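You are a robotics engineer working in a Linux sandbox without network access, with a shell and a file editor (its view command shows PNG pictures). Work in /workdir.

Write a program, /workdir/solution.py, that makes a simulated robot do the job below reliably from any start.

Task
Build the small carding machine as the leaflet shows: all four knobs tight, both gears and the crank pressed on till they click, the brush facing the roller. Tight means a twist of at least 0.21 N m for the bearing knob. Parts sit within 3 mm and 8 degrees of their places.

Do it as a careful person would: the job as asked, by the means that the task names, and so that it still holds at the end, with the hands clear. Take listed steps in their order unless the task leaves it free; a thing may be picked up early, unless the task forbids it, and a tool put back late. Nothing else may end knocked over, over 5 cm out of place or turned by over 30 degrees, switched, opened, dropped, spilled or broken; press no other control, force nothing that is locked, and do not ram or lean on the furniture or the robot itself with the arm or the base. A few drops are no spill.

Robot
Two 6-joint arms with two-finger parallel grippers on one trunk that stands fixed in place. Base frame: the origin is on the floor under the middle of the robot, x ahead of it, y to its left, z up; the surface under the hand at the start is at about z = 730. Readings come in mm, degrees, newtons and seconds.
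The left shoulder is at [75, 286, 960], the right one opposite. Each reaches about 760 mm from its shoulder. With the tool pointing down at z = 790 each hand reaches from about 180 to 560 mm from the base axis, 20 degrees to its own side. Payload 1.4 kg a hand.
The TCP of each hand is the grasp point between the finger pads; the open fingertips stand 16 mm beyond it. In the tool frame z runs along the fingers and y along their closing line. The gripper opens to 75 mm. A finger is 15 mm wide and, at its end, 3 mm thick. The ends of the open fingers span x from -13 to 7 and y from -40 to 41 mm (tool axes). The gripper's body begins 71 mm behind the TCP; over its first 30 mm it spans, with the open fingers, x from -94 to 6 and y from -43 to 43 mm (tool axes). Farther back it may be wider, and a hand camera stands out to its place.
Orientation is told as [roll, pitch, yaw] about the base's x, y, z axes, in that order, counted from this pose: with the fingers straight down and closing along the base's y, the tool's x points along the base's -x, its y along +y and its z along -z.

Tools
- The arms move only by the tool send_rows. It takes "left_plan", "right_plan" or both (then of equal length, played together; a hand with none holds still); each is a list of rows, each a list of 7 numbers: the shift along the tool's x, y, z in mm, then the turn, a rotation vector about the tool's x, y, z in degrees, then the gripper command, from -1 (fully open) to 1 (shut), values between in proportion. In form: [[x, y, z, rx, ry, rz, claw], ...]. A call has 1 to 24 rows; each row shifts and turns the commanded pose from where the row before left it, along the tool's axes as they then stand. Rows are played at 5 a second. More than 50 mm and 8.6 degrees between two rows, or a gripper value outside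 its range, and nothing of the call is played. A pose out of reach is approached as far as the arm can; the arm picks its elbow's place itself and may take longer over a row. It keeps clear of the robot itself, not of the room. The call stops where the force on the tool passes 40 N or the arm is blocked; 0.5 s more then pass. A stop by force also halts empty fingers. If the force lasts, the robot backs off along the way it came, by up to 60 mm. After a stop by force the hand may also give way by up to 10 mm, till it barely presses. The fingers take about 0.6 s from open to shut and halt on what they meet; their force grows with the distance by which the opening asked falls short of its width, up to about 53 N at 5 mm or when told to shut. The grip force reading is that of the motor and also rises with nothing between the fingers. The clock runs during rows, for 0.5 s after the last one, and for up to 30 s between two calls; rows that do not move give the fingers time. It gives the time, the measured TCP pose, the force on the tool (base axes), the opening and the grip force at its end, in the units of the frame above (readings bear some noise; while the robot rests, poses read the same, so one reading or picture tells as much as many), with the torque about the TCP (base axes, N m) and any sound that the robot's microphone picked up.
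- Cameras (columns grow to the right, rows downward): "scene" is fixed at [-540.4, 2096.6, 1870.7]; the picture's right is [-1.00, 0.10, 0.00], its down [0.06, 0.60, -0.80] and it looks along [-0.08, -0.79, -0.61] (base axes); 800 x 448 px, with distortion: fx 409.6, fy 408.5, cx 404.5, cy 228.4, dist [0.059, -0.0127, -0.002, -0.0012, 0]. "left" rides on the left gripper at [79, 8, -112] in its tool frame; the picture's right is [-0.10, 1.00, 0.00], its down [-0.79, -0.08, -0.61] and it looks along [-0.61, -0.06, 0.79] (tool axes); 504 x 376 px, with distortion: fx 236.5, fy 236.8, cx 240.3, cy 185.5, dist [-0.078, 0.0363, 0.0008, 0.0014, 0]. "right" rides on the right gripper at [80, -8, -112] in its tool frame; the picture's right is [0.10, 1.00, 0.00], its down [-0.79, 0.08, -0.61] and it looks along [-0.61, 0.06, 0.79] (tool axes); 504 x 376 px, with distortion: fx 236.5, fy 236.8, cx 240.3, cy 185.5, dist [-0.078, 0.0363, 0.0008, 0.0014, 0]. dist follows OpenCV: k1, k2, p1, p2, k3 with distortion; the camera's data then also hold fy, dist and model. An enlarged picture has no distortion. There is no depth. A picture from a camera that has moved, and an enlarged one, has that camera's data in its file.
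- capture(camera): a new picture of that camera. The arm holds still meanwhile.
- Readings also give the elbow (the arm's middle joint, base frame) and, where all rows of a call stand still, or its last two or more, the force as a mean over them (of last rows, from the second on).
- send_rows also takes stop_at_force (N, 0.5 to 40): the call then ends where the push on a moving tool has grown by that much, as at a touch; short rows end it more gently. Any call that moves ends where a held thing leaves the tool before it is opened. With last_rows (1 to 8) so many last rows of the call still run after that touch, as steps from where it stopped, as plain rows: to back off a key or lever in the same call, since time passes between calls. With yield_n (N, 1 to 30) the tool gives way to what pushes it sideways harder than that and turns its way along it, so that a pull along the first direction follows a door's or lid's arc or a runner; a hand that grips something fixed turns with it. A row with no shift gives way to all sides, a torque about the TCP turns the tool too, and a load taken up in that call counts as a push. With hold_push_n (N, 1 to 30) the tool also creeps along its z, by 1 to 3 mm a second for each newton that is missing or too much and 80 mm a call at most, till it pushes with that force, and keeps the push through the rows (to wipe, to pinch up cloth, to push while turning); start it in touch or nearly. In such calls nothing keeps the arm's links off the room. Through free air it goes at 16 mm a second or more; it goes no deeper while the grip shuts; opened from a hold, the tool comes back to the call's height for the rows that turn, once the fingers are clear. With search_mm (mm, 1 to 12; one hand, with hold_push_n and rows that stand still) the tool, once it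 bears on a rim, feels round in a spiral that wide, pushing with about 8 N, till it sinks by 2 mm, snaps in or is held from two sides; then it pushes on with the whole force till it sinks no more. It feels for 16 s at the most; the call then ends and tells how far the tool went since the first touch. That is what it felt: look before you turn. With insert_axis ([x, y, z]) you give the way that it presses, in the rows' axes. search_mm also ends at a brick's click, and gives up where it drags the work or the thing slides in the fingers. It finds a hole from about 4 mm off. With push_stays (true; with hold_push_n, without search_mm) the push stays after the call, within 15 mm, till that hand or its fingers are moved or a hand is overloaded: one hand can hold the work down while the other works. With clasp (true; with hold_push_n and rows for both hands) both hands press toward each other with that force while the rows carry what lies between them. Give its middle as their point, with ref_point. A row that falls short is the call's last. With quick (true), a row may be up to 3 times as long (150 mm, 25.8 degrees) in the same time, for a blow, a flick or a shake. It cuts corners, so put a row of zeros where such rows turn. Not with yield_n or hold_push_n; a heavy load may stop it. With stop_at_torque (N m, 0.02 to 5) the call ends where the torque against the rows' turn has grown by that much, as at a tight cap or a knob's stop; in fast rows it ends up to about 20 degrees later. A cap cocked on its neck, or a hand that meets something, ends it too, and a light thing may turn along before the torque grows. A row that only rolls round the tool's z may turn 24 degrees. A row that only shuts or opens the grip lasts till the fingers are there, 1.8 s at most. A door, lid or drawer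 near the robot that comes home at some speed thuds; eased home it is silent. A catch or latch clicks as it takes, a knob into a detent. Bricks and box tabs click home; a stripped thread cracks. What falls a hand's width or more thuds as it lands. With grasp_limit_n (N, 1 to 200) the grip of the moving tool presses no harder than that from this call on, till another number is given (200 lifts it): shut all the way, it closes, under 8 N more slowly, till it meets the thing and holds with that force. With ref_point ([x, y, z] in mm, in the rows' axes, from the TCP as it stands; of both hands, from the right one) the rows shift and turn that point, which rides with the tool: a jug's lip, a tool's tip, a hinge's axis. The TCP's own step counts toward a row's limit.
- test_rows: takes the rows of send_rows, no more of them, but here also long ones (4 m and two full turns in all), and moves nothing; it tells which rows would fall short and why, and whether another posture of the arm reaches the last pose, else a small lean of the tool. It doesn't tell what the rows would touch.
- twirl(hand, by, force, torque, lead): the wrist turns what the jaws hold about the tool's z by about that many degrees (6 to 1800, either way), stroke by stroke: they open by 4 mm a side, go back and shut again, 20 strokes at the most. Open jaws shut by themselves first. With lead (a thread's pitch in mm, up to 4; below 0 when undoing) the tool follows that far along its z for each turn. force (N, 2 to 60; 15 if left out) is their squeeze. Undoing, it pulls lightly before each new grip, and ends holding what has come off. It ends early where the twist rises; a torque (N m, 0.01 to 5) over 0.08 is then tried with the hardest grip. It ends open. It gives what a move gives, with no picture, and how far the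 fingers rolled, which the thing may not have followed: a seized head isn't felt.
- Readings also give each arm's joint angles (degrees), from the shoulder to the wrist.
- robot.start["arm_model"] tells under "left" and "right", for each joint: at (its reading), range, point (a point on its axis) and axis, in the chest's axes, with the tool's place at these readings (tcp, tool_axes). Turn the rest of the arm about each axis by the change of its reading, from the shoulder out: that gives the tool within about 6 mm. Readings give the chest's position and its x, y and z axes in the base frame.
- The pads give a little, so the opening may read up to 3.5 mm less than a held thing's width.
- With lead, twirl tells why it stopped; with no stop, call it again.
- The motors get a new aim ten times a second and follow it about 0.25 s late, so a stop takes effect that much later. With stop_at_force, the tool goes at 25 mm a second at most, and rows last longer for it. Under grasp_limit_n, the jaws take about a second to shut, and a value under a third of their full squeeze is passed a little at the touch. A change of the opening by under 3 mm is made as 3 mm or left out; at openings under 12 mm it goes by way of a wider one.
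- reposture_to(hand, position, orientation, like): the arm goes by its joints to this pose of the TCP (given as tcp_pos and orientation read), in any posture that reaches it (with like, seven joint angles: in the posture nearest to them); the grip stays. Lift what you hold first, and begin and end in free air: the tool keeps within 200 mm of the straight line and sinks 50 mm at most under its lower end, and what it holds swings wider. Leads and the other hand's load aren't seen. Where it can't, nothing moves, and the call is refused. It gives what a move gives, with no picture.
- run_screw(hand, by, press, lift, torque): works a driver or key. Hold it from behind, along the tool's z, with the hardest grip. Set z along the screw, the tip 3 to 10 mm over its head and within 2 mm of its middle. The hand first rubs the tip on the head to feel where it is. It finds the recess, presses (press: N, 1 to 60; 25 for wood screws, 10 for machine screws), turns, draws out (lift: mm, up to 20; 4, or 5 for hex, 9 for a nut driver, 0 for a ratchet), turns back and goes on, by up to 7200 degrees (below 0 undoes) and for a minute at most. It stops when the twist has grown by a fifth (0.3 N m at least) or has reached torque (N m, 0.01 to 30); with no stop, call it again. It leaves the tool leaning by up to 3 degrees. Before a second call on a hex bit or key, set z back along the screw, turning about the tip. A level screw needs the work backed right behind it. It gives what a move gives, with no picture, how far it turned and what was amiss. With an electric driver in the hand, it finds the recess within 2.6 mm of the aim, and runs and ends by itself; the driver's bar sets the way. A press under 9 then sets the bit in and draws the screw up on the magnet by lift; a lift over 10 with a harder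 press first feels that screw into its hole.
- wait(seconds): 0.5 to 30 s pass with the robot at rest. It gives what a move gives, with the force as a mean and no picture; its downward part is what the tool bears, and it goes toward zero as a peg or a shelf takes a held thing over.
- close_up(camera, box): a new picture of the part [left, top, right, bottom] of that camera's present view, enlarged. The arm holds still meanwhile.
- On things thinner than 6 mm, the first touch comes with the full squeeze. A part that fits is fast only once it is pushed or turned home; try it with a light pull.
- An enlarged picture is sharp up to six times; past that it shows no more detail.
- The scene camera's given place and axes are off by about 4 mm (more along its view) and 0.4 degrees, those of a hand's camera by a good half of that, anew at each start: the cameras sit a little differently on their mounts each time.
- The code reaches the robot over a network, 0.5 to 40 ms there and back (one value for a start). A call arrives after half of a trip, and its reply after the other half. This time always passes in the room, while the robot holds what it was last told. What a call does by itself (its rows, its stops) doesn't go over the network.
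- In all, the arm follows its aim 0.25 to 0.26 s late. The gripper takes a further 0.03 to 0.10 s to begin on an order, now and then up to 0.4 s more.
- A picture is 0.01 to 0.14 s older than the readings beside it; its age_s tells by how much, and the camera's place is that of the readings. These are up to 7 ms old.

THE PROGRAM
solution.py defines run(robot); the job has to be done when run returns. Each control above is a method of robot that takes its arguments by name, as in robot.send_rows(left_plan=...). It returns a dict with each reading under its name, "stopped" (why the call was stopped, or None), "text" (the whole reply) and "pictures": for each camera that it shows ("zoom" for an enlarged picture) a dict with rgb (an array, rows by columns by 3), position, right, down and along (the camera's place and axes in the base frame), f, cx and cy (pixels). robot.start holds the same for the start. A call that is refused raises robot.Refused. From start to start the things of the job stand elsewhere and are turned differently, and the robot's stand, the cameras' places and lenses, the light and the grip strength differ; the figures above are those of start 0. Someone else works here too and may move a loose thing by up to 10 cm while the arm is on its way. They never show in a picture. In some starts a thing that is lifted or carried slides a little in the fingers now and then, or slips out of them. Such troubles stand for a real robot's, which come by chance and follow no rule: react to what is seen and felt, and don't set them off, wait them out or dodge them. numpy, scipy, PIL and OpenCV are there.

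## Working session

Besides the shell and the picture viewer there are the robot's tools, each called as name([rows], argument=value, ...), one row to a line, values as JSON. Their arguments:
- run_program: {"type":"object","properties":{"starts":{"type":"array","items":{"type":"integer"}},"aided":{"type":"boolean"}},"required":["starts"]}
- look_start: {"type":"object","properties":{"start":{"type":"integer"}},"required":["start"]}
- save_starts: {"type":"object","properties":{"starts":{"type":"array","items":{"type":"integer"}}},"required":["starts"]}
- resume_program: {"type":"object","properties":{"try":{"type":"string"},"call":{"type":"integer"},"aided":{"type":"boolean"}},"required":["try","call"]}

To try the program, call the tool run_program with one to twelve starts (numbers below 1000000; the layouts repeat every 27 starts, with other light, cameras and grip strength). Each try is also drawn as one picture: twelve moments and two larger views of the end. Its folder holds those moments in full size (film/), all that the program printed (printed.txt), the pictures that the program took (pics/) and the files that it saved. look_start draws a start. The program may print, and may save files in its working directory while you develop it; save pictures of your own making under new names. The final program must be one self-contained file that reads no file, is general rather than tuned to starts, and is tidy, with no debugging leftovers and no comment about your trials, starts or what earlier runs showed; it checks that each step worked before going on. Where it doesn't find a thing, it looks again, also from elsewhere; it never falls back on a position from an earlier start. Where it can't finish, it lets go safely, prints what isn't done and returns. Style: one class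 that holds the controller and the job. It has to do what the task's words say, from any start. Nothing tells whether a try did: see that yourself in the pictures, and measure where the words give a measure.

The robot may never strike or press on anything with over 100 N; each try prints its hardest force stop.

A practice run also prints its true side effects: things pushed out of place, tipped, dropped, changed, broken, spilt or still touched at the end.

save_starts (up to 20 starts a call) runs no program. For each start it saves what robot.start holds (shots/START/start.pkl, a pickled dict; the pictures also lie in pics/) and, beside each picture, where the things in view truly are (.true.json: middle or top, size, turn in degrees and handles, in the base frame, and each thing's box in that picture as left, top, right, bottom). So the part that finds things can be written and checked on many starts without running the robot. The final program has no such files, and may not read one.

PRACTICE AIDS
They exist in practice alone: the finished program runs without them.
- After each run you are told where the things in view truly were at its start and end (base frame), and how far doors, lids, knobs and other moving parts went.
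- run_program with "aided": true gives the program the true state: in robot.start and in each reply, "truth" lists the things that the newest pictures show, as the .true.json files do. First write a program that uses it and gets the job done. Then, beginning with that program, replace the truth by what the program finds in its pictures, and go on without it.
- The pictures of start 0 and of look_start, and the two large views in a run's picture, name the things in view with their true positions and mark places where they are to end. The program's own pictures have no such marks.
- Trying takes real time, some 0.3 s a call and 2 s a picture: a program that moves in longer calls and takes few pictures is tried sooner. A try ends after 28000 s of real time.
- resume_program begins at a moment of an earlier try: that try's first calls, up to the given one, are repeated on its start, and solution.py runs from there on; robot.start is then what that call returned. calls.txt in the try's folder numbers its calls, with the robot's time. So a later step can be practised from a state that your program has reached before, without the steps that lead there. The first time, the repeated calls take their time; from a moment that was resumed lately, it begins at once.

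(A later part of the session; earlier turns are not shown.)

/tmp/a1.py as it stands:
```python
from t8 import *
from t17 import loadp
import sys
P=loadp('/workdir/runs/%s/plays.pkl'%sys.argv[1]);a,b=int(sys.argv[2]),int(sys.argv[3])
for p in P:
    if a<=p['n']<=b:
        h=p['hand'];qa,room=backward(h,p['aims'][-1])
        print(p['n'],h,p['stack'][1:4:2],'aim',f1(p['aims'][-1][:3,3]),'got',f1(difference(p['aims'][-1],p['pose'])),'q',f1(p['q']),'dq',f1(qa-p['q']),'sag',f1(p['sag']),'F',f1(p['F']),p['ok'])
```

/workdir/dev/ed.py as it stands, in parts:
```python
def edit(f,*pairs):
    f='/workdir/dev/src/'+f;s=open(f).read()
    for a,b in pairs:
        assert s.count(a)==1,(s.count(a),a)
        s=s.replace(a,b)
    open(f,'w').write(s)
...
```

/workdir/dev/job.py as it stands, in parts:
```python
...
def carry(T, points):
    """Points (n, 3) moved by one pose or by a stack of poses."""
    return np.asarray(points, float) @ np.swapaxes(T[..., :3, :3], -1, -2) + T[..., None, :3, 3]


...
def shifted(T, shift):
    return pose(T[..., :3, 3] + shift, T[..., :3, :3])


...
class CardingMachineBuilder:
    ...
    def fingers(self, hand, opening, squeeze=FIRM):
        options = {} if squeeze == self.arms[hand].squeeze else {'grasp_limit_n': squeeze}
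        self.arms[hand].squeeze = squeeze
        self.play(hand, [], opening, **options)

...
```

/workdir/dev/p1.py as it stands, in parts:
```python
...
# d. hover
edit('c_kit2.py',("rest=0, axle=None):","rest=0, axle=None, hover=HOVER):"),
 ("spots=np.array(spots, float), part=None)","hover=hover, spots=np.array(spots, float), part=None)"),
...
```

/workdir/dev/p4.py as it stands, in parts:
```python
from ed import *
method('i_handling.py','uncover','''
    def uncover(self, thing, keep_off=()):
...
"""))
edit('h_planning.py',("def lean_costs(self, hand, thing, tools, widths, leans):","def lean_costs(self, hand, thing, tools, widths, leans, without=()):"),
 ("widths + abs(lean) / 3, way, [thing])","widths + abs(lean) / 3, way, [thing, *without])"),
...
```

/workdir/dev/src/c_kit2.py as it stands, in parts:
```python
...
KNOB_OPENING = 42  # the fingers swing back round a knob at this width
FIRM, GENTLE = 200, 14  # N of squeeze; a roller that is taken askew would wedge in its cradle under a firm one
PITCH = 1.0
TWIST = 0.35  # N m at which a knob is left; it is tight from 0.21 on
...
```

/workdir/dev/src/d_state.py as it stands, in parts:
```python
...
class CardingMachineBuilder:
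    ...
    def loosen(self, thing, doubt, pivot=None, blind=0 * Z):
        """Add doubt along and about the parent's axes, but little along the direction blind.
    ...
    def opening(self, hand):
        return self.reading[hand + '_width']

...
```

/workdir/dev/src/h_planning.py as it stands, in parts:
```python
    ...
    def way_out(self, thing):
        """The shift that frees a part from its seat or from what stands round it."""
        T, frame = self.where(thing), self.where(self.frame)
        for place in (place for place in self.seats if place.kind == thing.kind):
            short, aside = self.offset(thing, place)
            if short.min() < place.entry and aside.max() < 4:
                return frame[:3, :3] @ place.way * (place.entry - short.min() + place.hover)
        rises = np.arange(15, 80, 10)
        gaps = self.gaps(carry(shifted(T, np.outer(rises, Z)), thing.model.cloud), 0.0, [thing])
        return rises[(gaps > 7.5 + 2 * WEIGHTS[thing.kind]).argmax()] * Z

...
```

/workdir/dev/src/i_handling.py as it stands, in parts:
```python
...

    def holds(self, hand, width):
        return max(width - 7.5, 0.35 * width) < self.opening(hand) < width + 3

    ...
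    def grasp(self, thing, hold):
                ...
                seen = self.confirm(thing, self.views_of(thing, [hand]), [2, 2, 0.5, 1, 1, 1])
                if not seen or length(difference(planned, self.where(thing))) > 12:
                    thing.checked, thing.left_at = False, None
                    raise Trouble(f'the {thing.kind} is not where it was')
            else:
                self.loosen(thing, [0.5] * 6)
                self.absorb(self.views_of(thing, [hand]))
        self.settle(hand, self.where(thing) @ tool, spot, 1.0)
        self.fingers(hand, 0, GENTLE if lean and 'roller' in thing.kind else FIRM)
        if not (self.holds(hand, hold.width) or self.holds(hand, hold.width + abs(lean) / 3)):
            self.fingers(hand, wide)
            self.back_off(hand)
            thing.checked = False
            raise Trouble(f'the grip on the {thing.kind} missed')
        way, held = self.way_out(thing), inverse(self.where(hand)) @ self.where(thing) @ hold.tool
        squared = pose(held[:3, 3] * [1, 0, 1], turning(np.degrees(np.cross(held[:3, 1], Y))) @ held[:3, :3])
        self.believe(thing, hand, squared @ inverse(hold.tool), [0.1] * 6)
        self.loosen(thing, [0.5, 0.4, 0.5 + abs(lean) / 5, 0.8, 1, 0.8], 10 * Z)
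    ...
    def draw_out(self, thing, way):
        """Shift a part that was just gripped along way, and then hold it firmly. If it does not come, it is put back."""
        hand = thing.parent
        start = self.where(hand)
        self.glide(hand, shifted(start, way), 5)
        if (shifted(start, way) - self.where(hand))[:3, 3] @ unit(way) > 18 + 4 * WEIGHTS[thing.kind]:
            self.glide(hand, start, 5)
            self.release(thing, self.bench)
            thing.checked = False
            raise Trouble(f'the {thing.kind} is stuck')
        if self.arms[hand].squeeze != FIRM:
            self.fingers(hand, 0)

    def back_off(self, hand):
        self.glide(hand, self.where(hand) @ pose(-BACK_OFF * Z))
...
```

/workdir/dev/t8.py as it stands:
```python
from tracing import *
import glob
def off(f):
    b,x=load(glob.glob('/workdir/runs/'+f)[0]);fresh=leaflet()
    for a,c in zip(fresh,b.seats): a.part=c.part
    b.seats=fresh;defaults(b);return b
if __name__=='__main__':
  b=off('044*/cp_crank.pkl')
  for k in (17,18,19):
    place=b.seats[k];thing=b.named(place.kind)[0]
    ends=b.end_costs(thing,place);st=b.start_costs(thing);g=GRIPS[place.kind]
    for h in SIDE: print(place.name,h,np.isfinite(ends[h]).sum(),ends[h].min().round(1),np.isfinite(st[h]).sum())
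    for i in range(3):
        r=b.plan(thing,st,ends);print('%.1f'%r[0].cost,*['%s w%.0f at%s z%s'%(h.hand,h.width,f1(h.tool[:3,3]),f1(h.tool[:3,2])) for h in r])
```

```bash
cd /workdir; cat runs/061_start101/log.txt | grep -v "CHECKPOINT\|real " | sed -E 's/ cam (\[[^]]*\] ?)+//; s/  +\|/ |/g' | cut -c1-150 | head -75;  cd dev; export PYTHONPATH=/workdir/dev:$PYTHONPATH; python3 /tmp/a1.py 061_start101 335 385 | cut -c1-230
```

```text
 324   484 > mount large roller
 324   484  offset short [-17.4 -18.1] entry 6 aside [317.0 290.9]
 324   484  offset short [-17.4 -18.1] entry 6 aside [317.0 290.9]
 324   484  plan large roller 14.6 left at[0.0 2.7 43.5] z[0.0 -0.3 -0.9]
 324   484  > grasp large roller
 326   487   fingers left 72 -> 72.0
 330   493   settle left 1 miss [-1.1 -0.0 3.7]
 331   493   look#78 l| frame 0.74/121 | large roller 0.61/110 [0.6 0.4 0.3 -0.0 0.1 -1.1]
 334   496   settle left 3 miss [0.5 0.4 0.8]
 335   496   look#79 l| frame 0.82/78 | large roller 0.60/113 [-0.1 0.1 0.1 -0.0 -0.2 0.2]
 336   497   settle left 1 miss [0.7 0.4 -0.1]
 337   498   fingers left 0 -> 65.0
 338   499   fingers left 72 -> 72.0
 339   501   TROUBLE the grip on the large roller missed
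 339   501  > recover
 342   508   > find_frame
 344   511    look#80 l| frame 0.83/371 | large roller 0.62/15 [0.0 -0.3 -0.3 0.0 0.1 -0.0]
 346   514    look#81 r| frame 0.84/289 | large roller 0.60/51 [-0.1 0.2 -0.1 0.0 -0.1 0.3]
 346   514    frame at [-60.7 4.0 0.1 0.0 -0.2 20.0]
 346   514  > inspect large roller
 348   521   look#82 l| frame 0.00/0 | large roller 0.67/166 [-0.2 0.1 -0.1 0.1 -0.1 0.6]
 350   523   look#83 l| frame 0.00/0 | large roller 0.76/180 [-0.1 0.0 -0.2 0.0 0.1 0.2]
 350   523   guises large roller *22.6(0.0) -12.2(0.0)
 350   523   find large roller True 0.74 [616.8 227.4 797.4] up [-0.0 0.7 -0.7]
 350   523  offset short [-18.3 -19.7] entry 6 aside [317.4 292.1]
 350   523  offset short [-18.3 -19.7] entry 6 aside [317.4 292.1]
 350   523  plan large roller 17.9 left at[0.0 -39.1 -19.4] z[0.0 1.0 0.2]
 350   523  > grasp large roller
 351   528   fingers left 72 -> 72.0
 354   534   settle left 1 miss [-1.0 1.0 2.5]
 355   534   look#84 l| frame 0.72/117 | large roller 0.64/113 [-0.3 0.3 1.4 0.1 -0.5 -0.8]
 357   537   settle left 2 miss [-0.3 -0.6 0.5]
 358   537   look#85 l| frame 0.73/64 | large roller 0.66/97 [0.2 -0.2 0.1 -0.0 -0.1 0.2]
 359   538   settle left 1 miss [0.2 0.2 1.5]
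 360   539   fingers left 0 -> 64.8
 362   544   fingers left 0 -> 55.7
 362   544   drawn out large roller by [-7.5 -1.7 21.5] F [0.3 0.8 -3.6] lag 11.5
 363   544   look#86 l| frame 0.80/85 | large roller 0.44/67 [0.0 0.0 0.0 0.0 0.0 0.0]
 363   544   mistrust left
 363   544   look#87 l| frame 0.79/85 | large roller 0.58/81 [12.1 -1.0 4.0 1.8 11.0 -2.5]
 363   544   mistrust left
 363   544   look#88 l| frame 0.79/84 | large roller 0.76/77 [14.3 -5.8 4.1 8.2 10.2 0.4]
 363   544  plan large roller 2.9 left at[-1.2 -47.1 -27.9] z[0.2 1.0 -0.0]
 363   544  > engage large roller large roller
 369   554   look#89 lr| frame 0.87/218 | large roller 0.42/172 [0.0 -0.0 0.0 0.0 -0.0 0.0]
 369   554   mistrust left
 369   554   look#90 lr| frame 0.87/217 | large roller 0.68/170 [-0.4 5.6 4.0 -7.5 -6.4 0.1]
 369   554   TROUBLE the left arm would be stretched too far
 369   554  > recover
 372   563   > find_frame
 374   566    look#91 r| frame 0.88/263 | large roller 0.00/0 [-0.0 0.0 0.0 -0.0 -0.0 -0.0]
 376   570    look#92 r| frame 0.84/359 | large roller 0.00/0 [-0.0 -0.0 -0.0 0.0 0.0 0.0]
 376   570    frame at [-60.7 3.8 0.1 0.0 -0.2 20.1]
 376   570  offset short [138.5 136.4] entry 6 aside [439.9 529.7]
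 377   570  look#93 l| frame 0.58/103 | large roller 0.79/82 [0.4 -0.1 1.2 0.0 -0.8 -0.4]
 377   570  plan large roller 7.9 left at[-0.6 14.8 57.1] z[0.0 -0.7 -0.7]
 377   570  > engage large roller large roller
 382   581   look#94 lr| frame 0.63/176 | large roller 0.71/135 [-0.8 -0.2 0.4 0.1 -2.9 0.4]
 383   583   settle left 1 miss [-0.7 0.4 0.4 -0.8 0.5 -0.1]
 385   583   look#95 lr| frame 0.64/165 | large roller 0.70/142 [-0.1 -0.2 0.1 -0.0 -1.2 0.0]
 387   585   settle left 2 miss [-0.1 0.1 -0.6 -0.1 0.1 -0.8]
 388   587   settle left 1 miss [0.9 -0.5 1.3 1.0 -0.7 1.2]
 394   587   look#96 rrlllr| frame 0.70/482 | large roller 0.69/487 [0.0 0.3 -0.7 -0.1 -0.5 -0.0]
 397   592   settle left 3 miss [0.3 0.2 1.5 0.3 0.4 1.6]
 399   598   stir 1.5 [-0.5 -0.5 -2.5 -0.1 -0.2 -0.0] -> [0.3 0.6 -3.0 0.1 -0.0 0.0]
 402   598   look#97 lr| frame 0.74/205 | large roller 0.53/119 [-0.1 0.2 0.4 -0.2 -0.7 -0.1]
 402   598   offset short [0.1 0.4] entry 6 aside [0.6 0.7]
 403   600  > release large roller frame
 404   601   fingers left 64 -> 63.6
 405   602  > review large roller large roller
 407   602   look#98 lr| frame 0.48/347 | large roller 0.53/119 [0.0 0.0 0.0 0.0 0.0 0.0]
 407   602   trial ev 8.6 sup 0.56 par 0.88 at [0.6 0.5 -0.7 -0.1 0.4 -0.1]
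 407   602   trial ev 8.5 sup 0.55 par 0.88 at [0.8 -0.6 -0.4 -0.0 0.1 -0.3]
 407   602   offset short [0.0 -0.2] entry 6 aside [1.1 0.7]
336 left ['trace', 'settle'] aim [627.5 277.7 835.3] got [0.7 1.1 3.2 0.0 -0.2 -0.1] q [1.5 52.5 63.8 39.8 73.1 -80.6] dq [0.1 0.2 0.3 -0.3 0.1 0.2] sag [0.1 0.4 -0.1 -0.1 0.0 0.0] F [1.1 0.3 0.2] True
337 left ['fingers', 'f'] aim [627.5 277.7 835.3] got [-0.2 0.5 2.5 0.0 -0.3 -0.0] q [1.5 52.3 64.3 39.5 73.2 -80.5] dq [0.1 0.4 -0.2 0.0 0.0 0.1] sag [0.1 0.4 -0.1 -0.1 0.0 0.0] F [1.3 0.9 1.5] True
338 left ['fingers', 'f'] aim [627.5 277.7 835.3] got [-0.3 0.6 2.5 0.0 -0.4 -0.1] q [1.5 52.2 64.6 39.2 73.2 -80.5] dq [0.1 0.5 -0.5 0.3 0.0 0.1] sag [0.1 0.4 -0.1 -0.1 0.0 0.0] F [2.3 0.9 0.8] True
339 left ['trace', 'back_off'] aim [614.5 287.8 861.9] got [0.4 -2.1 -1.7 0.1 -0.2 0.1] q [0.7 47.6 67.6 41.1 73.0 -81.3] dq [-0.2 0.0 -0.5 0.7 -0.2 -0.4] sag [0.1 0.4 -0.1 -0.1 0.0 0.0] F [-0.4 0.3 -0.5] True
340 left ['trace', 'get_clear'] aim [603.7 285.4 868.4] got [-0.6 0.1 -1.6 -0.0 0.1 -0.0] q [0.8 44.6 71.3 40.7 73.0 -81.3] dq [0.0 -0.1 -0.2 0.2 0.0 0.0] sag [0.1 0.4 -0.1 -0.1 0.0 0.0] F [7.5 0.0 -0.2] True
341 left ['follow', 'rest'] aim [263.5 323.8 1012.5] got [0.5 -0.8 2.3 -0.1 -0.1 -0.5] q [-5.7 -17.6 110.6 72.6 89.6 -4.9] dq [-0.1 -0.0 0.6 -0.4 0.3 0.4] sag [0.0 0.0 0.0 0.0 0.0 0.0] F [0.7 -0.1 0.5] True
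342 right ['follow', 'rest'] aim [274.9 -312.6 1013.6] got [-0.0 1.2 0.2 0.2 -0.0 0.5] q [-5.4 -17.7 111.2 69.8 85.6 -5.3] dq [-0.1 -0.0 0.1 -0.1 0.3 0.2] sag [0.0 0.0 0.0 0.0 0.0 0.0] F [0.5 -0.1 0.9] True
343 left ['follow', 'travel'] aim [396.6 103.7 1065.8] got [-1.1 1.4 -0.7 0.2 0.3 -0.1] q [24.2 11.8 74.5 67.7 84.6 34.2] dq [0.1 0.1 -0.2 -0.2 -0.0 0.2] sag [0.0 0.0 0.0 0.0 0.0 0.0] F [-0.2 0.1 0.1] True
345 right ['follow', 'travel'] aim [386.6 -151.6 1015.9] got [-0.8 -2.4 -0.3 -0.3 0.1 -0.2] q [10.2 -3.1 108.3 39.7 60.1 4.7] dq [0.3 0.1 -0.2 -0.3 -0.2 0.2] sag [0.0 0.0 0.0 0.0 0.0 0.0] F [1.1 -0.7 0.9] True
347 left ['follow', 'travel'] aim [583.7 281.5 903.0] got [-1.0 -2.3 4.0 -0.1 -0.1 -0.3] q [-2.4 37.0 76.5 44.5 90.4 95.5] dq [-0.2 0.4 0.2 -0.5 0.1 0.0] sag [0.0 0.0 0.0 0.0 0.0 0.0] F [-0.5 0.0 1.2] True
349 left ['follow', 'travel'] aim [568.3 307.2 891.1] got [-0.3 -1.3 -1.8 -0.0 0.1 0.4] q [-10.2 36.2 85.4 29.0 71.8 51.6] dq [-0.3 0.1 -0.4 0.3 -0.3 -0.5] sag [0.0 0.0 0.0 0.0 0.0 0.0] F [1.3 0.7 0.6] True
351 left ['fingers', 'grasp'] aim [568.3 307.0 890.9] got [-0.3 -1.0 -1.6 0.0 0.2 0.4] q [-10.3 36.2 85.4 29.0 71.8 51.6] dq [-0.1 0.1 -0.4 0.3 -0.3 -0.5] sag [0.0 0.0 0.0 0.0 0.0 0.0] F [0.8 0.2 -0.1] True
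352 left ['follow', 'travel'] aim [607.5 316.0 871.1] got [-0.3 1.7 1.6 0.1 -0.1 0.2] q [-7.5 46.8 67.6 43.0 56.9 -80.6] dq [0.1 0.2 -0.1 -0.0 -0.0 0.0] sag [0.0 0.0 0.0 0.0 0.0 0.0] F [-7.3 -1.3 0.1] True
353 left ['trace', 'go_to'] aim [613.8 306.5 858.9] got [-1.6 1.4 1.7 -0.1 0.1 0.1] q [-6.5 48.6 67.2 41.3 57.0 -79.5] dq [0.2 0.3 -0.2 -0.3 0.1 0.0] sag [0.0 0.0 0.0 0.0 0.0 0.0] F [-2.9 -0.2 0.4] True
354 left ['trace', 'settle'] aim [614.1 306.6 858.9] got [-1.1 0.9 2.5 -0.2 -0.1 0.1] q [-6.4 48.5 67.2 41.1 57.0 -79.5] dq [0.1 0.5 -0.3 -0.1 0.1 0.0] sag [0.0 0.0 0.0 0.0 0.0 0.0] F [0.3 0.2 0.2] True
356 left ['trace', 'settle'] aim [626.9 288.8 835.8] got [-0.8 2.5 1.4 -0.0 -0.3 0.1] q [-4.5 52.4 66.1 36.9 57.6 -78.5] dq [0.3 0.5 -0.7 0.4 0.1 0.2] sag [0.0 0.0 0.0 0.0 0.0 0.0] F [7.9 1.2 0.2] True
357 left ['trace', 'settle'] aim [627.4 287.7 834.8] got [-0.8 1.0 1.6 -0.0 -0.1 -0.1] q [-4.2 52.9 65.3 37.6 57.6 -78.4] dq [0.2 0.4 -0.5 0.1 0.2 0.3] sag [0.2 0.4 -0.6 0.3 0.1 0.2] F [-7.2 -0.3 -0.4] True
359 left ['trace', 'settle'] aim [627.2 287.2 834.4] got [-0.3 1.7 2.5 -0.0 -0.2 -0.3] q [-4.2 52.8 65.2 37.6 57.6 -78.4] dq [0.2 0.4 -0.0 -0.3 0.2 0.5] sag [0.2 0.4 -0.6 0.3 0.1 0.2] F [-2.2 -0.5 -0.2] True
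360 left ['fingers', 'f'] aim [627.2 287.2 834.4] got [-0.3 0.5 1.9 0.0 -0.3 -0.2] q [-4.1 52.8 65.5 37.2 57.6 -78.3] dq [0.1 0.4 -0.3 0.1 0.2 0.4] sag [0.2 0.4 -0.6 0.3 0.1 0.2] F [-7.2 -0.6 0.1] True
361 left ['trace', 'draw_out'] aim [640.5 283.5 890.5] got [-20.9 2.4 -32.4 0.6 6.4 0.6] q [-3.9 51.7 61.6 44.6 57.7 -78.4] dq [0.0 -1.7 -1.7 -3.0 -1.2 -0.1] sag [0.2 0.4 -0.6 0.3 0.1 0.2] F [1.0 1.1 -4.4] True
362 left ['fingers', 'draw_out'] aim [640.5 283.5 890.5] got [-21.1 2.7 -32.2 0.6 6.4 0.5] q [-3.9 51.6 61.7 44.5 57.7 -78.5] dq [0.0 -1.6 -1.8 -2.9 -1.2 0.0] sag [0.2 0.4 -0.6 0.3 0.1 0.2] F [0.3 0.8 -3.6] True
364 left ['trace', 'get_clear'] aim [629.8 281.5 942.4] got [-16.4 3.0 -46.3 1.2 7.2 0.7] q [-3.6 53.0 49.4 58.7 58.5 -78.6] dq [-0.1 -3.3 -1.8 -1.9 -1.8 -0.1] sag [0.2 0.4 -0.6 0.3 0.1 0.2] F [5.4 0.5 -4.1] True
365 left ['follow', 'travel'] aim [592.6 -19.2 976.4] got [-14.4 7.5 -32.1 3.2 5.4 0.4] q [26.5 47.6 55.9 32.4 66.1 -28.6] dq [-0.2 -1.2 -1.6 -3.6 -0.8 0.0] sag [0.0 0.0 0.0 0.0 0.0 0.0] F [2.0 -1.3 -3.4] True
366 left ['trace', 'go_to'] aim [593.3 -19.4 960.2] got [-11.9 7.3 -25.6 2.8 4.6 0.5] q [26.3 47.7 58.4 28.9 66.0 -28.5] dq [-0.0 -1.1 -0.7 -3.6 -0.6 -0.0] sag [0.0 0.0 0.0 0.0 0.0 0.0] F [4.8 -2.1 -2.2] True
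367 right ['follow', 'post_watcher'] aim [481.0 -84.8 983.2] got [-2.0 -1.3 0.1 -0.2 0.0 0.1] q [20.5 14.6 97.4 24.8 78.8 29.3] dq [0.0 0.4 -0.4 -0.1 -0.1 0.2] sag [0.0 0.0 0.0 0.0 0.0 0.0] F [-1.8 -1.2 -0.5] True
370 left ['trace', 'get_clear'] aim [590.4 -19.6 979.0] got [-10.7 8.2 -33.8 3.1 5.0 0.7] q [26.4 47.7 55.4 32.5 66.1 -28.5] dq [-0.0 -1.5 -1.4 -2.9 -0.9 -0.1] sag [0.0 0.0 0.0 0.0 0.0 0.0] F [-1.0 0.1 -4.5] True
371 left ['follow', 'rest'] aim [266.0 324.4 1017.0] got [-3.5 0.3 -7.1 -0.4 1.0 -0.1] q [-6.4 -18.2 112.2 71.5 89.4 -4.9] dq [0.5 0.1 -1.6 0.5 0.5 0.4] sag [0.0 0.0 0.0 0.0 0.0 0.0] F [0.9 0.6 -1.7] True
372 right ['follow', 'rest'] aim [274.6 -311.9 1013.4] got [1.0 1.9 0.3 0.0 -0.2 -0.1] q [-4.8 -17.8 111.3 69.6 85.9 -4.6] dq [-0.6 0.1 0.0 0.1 -0.1 -0.6] sag [0.0 0.0 0.0 0.0 0.0 0.0] F [-0.3 0.8 1.6] True
373 right ['follow', 'travel'] aim [392.0 -31.1 970.9] got [-0.2 -2.3 0.6 -0.2 0.3 -0.0] q [41.0 8.3 103.8 29.1 100.1 16.9] dq [0.3 0.1 0.1 -0.5 0.2 0.2] sag [0.0 0.0 0.0 0.0 0.0 0.0] F [-3.7 -2.2 -1.5] True
375 right ['follow', 'travel'] aim [458.5 -202.1 1015.3] got [0.6 0.5 0.1 -0.2 -0.0 0.0] q [0.0 23.7 74.1 65.8 46.8 -28.7] dq [-0.1 -0.1 0.3 -0.0 -0.2 -0.1] sag [0.0 0.0 0.0 0.0 0.0 0.0] F [-4.8 1.6 -1.6] True
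378 left ['follow', 'travel'] aim [586.7 -5.8 972.1] got [-8.5 8.3 -31.2 3.2 5.4 1.5] q [21.0 42.9 71.9 13.5 50.1 -25.7] dq [0.0 -1.3 -0.7 -3.9 -1.8 -0.2] sag [0.0 0.0 0.0 0.0 0.0 0.0] F [-1.8 1.2 -3.6] True
379 left ['trace', 'go_to'] aim [587.3 -6.3 956.2] got [-7.2 7.9 -27.2 2.9 5.0 1.7] q [21.0 43.9 73.3 10.7 50.1 -25.7] dq [0.1 -1.5 0.0 -4.2 -1.8 -0.3] sag [0.0 0.0 0.0 0.0 0.0 0.0] F [-0.1 1.4 -3.1] True
380 right ['follow', 'post_watcher'] aim [540.4 -148.6 975.8] got [0.6 -0.6 2.1 0.1 -0.2 -0.0] q [9.6 27.6 78.3 46.6 51.7 -87.4] dq [0.1 0.0 0.4 -0.3 0.0 0.1] sag [0.0 0.0 0.0 0.0 0.0 0.0] F [0.4 0.1 1.4] True
383 left ['trace', 'settle'] aim [587.5 -8.9 954.4] got [-9.0 8.1 -29.5 2.8 4.9 1.3] q [21.7 45.2 70.1 15.4 51.4 -27.0] dq [0.1 -1.3 -1.0 -3.1 -1.4 -0.2] sag [0.0 0.0 0.0 0.0 0.0 0.0] F [5.9 -2.3 -3.2] True
```

```bash
cd /workdir/dev; export PYTHONPATH=/workdir/dev:$PYTHONPATH; grep -n "def confirm" -A32 src/*.py | cut -d- -f3- | head -60; grep -n "def loosen" -A12 src/d_state.py; grep -n "^SLIP\|^BUDGE\|^LIKELY" src/*.py
```

```text
src/e_vision.py:287:    def confirm(self, thing, views, doubt, **how):
        """Whether views bear out where a thing is thought to be, give or take a doubt that is widened if need be."""
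        start, trials = self.snapshot(), []
        for times, handicap in ((1, 0), (4, 0.08), (8, 0.1)):
            self.restore(start)
            self.loosen(thing, times * np.array(doubt), **how)
            if times > 1 and isinstance(thing.parent, str):
                self.mistrust(thing.parent)
            self.absorb(views)
            if thing.support - handicap > 0.52 or thing.mass < 12 and not trials:
                return True
            trials.append((thing.support - handicap, thing.support, self.snapshot()))
        _, thing.support, state = max(trials, key=lambda trial: trial[0])
        self.restore(state)
        return thing.support > LIKELY

68:    def loosen(self, thing, doubt, pivot=None, blind=0 * Z):
69-        """Add doubt along and about the parent's axes, but little along the direction blind.
70-
71-        The turns are about the pivot or the thing's origin.
72-        """
73-        spread = np.diag(np.array(doubt, float))
74-        spread[:3] -= 0.8 * np.outer(blind, blind) @ spread[:3]
75-        if pivot is not None:
76-            spread[:3, 3:] = np.cross(np.radians(spread[3:, 3:]), thing.local[:3, 3] - pivot).T
77-        self.cov[thing.slot, thing.slot] += spread @ spread.T
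78-
79-    def mistrust(self, hand):
80-        """Allow for the tool standing much farther from its readings than is usual."""
src/d_state.py:13:LIKELY = 0.45  # the share that is enough where the thing is expected
src/d_state.py:15:SLIP = np.array([1.2, 0.15, 1.2, 0.4, 2.5, 0.4])  # how a held part may have moved in the fingers between two looks
src/d_state.py:16:BUDGE = np.array([0.6, 0.6, 0, 0, 0, 0.15])  # how the frame may have moved after a touch
```

```bash
cd /workdir/dev; export PYTHONPATH=/workdir/dev:$PYTHONPATH; cat > /tmp/e4.py <<'EOF'
from ed import *
edit('h_planning.py',("""        rises = np.arange(15, 80, 10)
        gaps = self.gaps(carry(shifted(T, np.outer(rises, Z)), thing.model.cloud), 0.0, [thing])
        return rises[(gaps > 7.5 + 2 * WEIGHTS[thing.kind]).argmax()] * Z""",
"""        rises = np.arange(LEAST_RISE.get(thing.kind, 15), 80, 10)
        free = self.gaps(carry(shifted(T, np.outer(rises, Z)), thing.model.cloud), 0.0, [thing]) > 8
        return rises[free.argmax()] * Z"""))
edit('c_kit2.py',("FIRM, GENTLE = 200, 14  # N of squeeze; a roller that is taken askew would wedge in its cradle under a firm one\n",
"FIRM, GENTLE = 200, 18  # N of squeeze; a roller that is taken askew would jam in its cradle under a firm one\nLEAST_RISE = {'large roller': 62, 'small roller': 25}  # by so much the drums rise till they are out of their cradles\n"))
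edit('i_handling.py',
("""    def holds(self, hand, width):
        return max(width - 7.5, 0.35 * width) < self.opening(hand) < width + 3""",
"""    def holds(self, hand, width, lean=0):
        return max(width - 7.5, 0.35 * width) < self.opening(hand) < width + 3 + abs(lean) / 2"""),
("""        self.fingers(hand, 0, GENTLE if lean and 'roller' in thing.kind else FIRM)
        if not (self.holds(hand, hold.width) or self.holds(hand, hold.width + abs(lean) / 3)):""",
"""        self.fingers(hand, 0, GENTLE if abs(lean) > 8 and 'roller' in thing.kind else FIRM)
        if not self.holds(hand, hold.width, lean):"""),
("""        if self.arms[hand].squeeze != FIRM:
            self.fingers(hand, 0)
""","""        if self.arms[hand].squeeze != FIRM:
            self.fingers(hand, 0)
            self.loosen(thing, [3, 0.3, 3, 1, 9, 1], 10 * Z)
"""))
EOF
python3 /tmp/e4.py; cd ..; ./mk.sh 060_start101 large_roller 5
```

```text
 324   484  CHECKPOINT large roller
/workdir/runs/060_start101
```

resume_program(try="060_start101", call=324)

```text
start 101: the program ran to its end; ended at 604 s after 120 calls; force stops 0; side effects: none; picture: runs/062_start101/film.png
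truly, at the start (base frame, mm): feed chute middle [485.0, 125.0, 749.0], turned -90.0 degrees; bearing block middle [545.0, 378.0, 747.0], turned 0.0 degrees; bearing cap middle [545.0, -338.0, 746.0], turned 0.0 degrees; brass washer middle [410.0, -70.0, 749.0], turned -90.0 degrees; brass washer middle [410.0, -120.0, 749.0], turned -90.0 degrees; bearing block middle [614.0, 458.0, 747.0], turned 13.0 degrees; bearing cap middle [622.0, -439.0, 739.0], turned 180.0 degrees; brass washer middle [410.0, -170.0, 749.0], turned -90.0 degrees; brass washer middle [410.0, -220.0, 749.0], turned -90.0 degrees; large carding roller middle [617.0, 278.0, 798.0], turned -90.0 degrees; small carding roller middle [624.0, -242.0, 768.0], turned -90.0 degrees; packer brush middle [526.0, -132.0, 766.0], turned -84.0 degrees; batt pick middle [485.0, 25.0, 793.0], turned -90.0 degrees; bearing knob middle [366.0, 168.0, 746.0], turned 103.0 degrees; bearing knob middle [547.0, 80.0, 755.0], turned 72.0 degrees; bearing knob middle [412.0, 249.0, 755.0], turned 38.0 degrees
truly, at the end (base frame, mm): feed chute middle [533.0, 124.0, 797.0], turned -70.0 degrees; bearing block middle [537.0, -5.0, 813.0], turned -70.0 degrees; bearing cap middle [545.0, -338.0, 746.0], turned 0.0 degrees; brass washer middle [410.0, -70.0, 749.0], turned -90.0 degrees; brass washer middle [410.0, -120.0, 749.0], turned -90.0 degrees; bearing block middle [613.0, 23.0, 813.0], turned -70.0 degrees; bearing cap middle [622.0, -439.0, 739.0], turned 180.0 degrees; brass washer middle [410.0, -170.0, 749.0], turned -90.0 degrees; brass washer middle [410.0, -220.0, 749.0], turned -90.0 degrees; large carding roller middle [577.0, -33.0, 821.0], turned -70.0 degrees; small carding roller middle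 [556.0, 45.0, 821.0], turned 110.0 degrees; packer brush middle [526.0, -132.0, 766.0], turned -84.0 degrees; batt pick middle [485.0, 25.0, 793.0], turned -90.0 degrees; bearing knob middle [366.0, 168.0, 746.0], turned 103.0 degrees; bearing knob middle [420.0, 81.0, 755.0], turned 15.0 degrees; bearing knob middle [412.0, 249.0, 755.0], turned 38.0 degrees
```

```bash
cd /workdir; cat runs/062_start101/log.txt | grep -v "CHECKPOINT\|real " | sed -E 's/ cam (\[[^]]*\] ?)+//; s/  +\|/ |/g' | cut -c1-150 | head -36
```

```text
 324   484 > mount large roller
 324   484  offset short [-17.4 -18.1] entry 6 aside [317.0 290.9]
 324   484  offset short [-17.4 -18.1] entry 6 aside [317.0 290.9]
 324   484  plan large roller 14.5 left at[0.0 2.7 43.5] z[0.0 -0.3 -0.9]
 324   484  > grasp large roller
 326   487   fingers left 72 -> 72.0
 330   492   settle left 1 miss [-1.5 -0.0 2.9]
 331   492   look#78 l| frame 0.77/111 | large roller 0.68/106 [0.6 0.4 0.4 -0.0 0.2 -1.2]
 333   495   settle left 2 miss [-0.0 0.4 1.1]
 334   495   look#79 l| frame 0.81/82 | large roller 0.62/98 [-0.1 0.0 0.0 0.0 -0.3 0.3]
 338   498   settle left 4 miss [-0.2 0.3 -2.1]
 339   499   fingers left 0 -> 65.0
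 341   505   fingers left 0 -> 55.0
 341   505   drawn out large roller by [-8.1 -1.8 63.7] F [-1.7 0.7 -3.7] lag 6.3
 342   505   look#80 l| frame 0.73/108 | large roller 0.48/74 [9.2 -1.3 8.1 0.9 11.0 -3.8]
 342   505   mistrust left
 342   505   look#81 l| frame 0.73/108 | large roller 0.70/80 [11.1 -6.6 8.5 8.4 11.5 -2.5]
 342   505  plan large roller 1.1 left at[-2.2 8.2 55.6] z[0.2 -0.5 -0.8]
 342   505  > engage large roller large roller
 344   511   RESYNC left [-2.9 0.1 -7.7 0.5 1.1 -0.1]
 348   514   look#82 lr| frame 0.75/248 | large roller 0.68/150 [2.4 -0.1 1.1 0.0 0.8 0.1]
 351   517   settle left 3 miss [1.2 -0.6 1.2 1.2 -0.6 1.6]
 353   517   look#83 lr| frame 0.75/257 | large roller 0.69/146 [-0.2 -0.1 0.1 0.0 -0.7 0.0]
 359   522   settle left 6 miss [-0.6 -0.0 -2.0 -0.6 -0.2 -2.0]
 361   524   settle left 2 miss [-0.3 0.3 -2.3 -0.3 0.3 -2.5]
 367   524   look#84 rrlllr| frame 0.71/496 | large roller 0.80/514 [-1.3 0.1 -0.5 -0.5 -3.2 -0.0]
 370   529   settle left 3 miss [0.5 0.2 -0.9 0.5 0.3 -0.7]
 373   530   look#85 lr| frame 0.74/255 | large roller 0.60/113 [0.5 0.1 -0.2 -0.2 0.2 0.2]
 373   530   offset short [-0.1 0.3] entry 6 aside [1.1 1.2]
 374   532  > release large roller frame
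 375   532   fingers left 64 -> 64.1
 376   534  > review large roller large roller
 378   534   look#86 lr| frame 0.52/386 | large roller 0.60/113 [0.0 0.0 0.0 0.0 0.0 0.0]
 378   534   trial ev 9.0 sup 0.56 par 0.98 at [-0.4 0.6 -0.7 -0.0 0.1 0.0]
 378   534   trial ev 9.0 sup 0.56 par 0.98 at [1.2 0.3 -0.1 0.1 -0.2 -0.1]
 378   534   offset short [-0.3 0.1] entry 6 aside [1.3 1.3]
```

```bash
cd /workdir/dev; export PYTHONPATH=/workdir/dev:$PYTHONPATH; python3 -c "
from ed import *
edit('i_handling.py',('[3, 0.3, 3, 1, 9, 1]','[3, 2, 3, 6, 9, 3]'))"; cp -r src src_063; cd ..; ./full.sh
```

```text
(no output)
```

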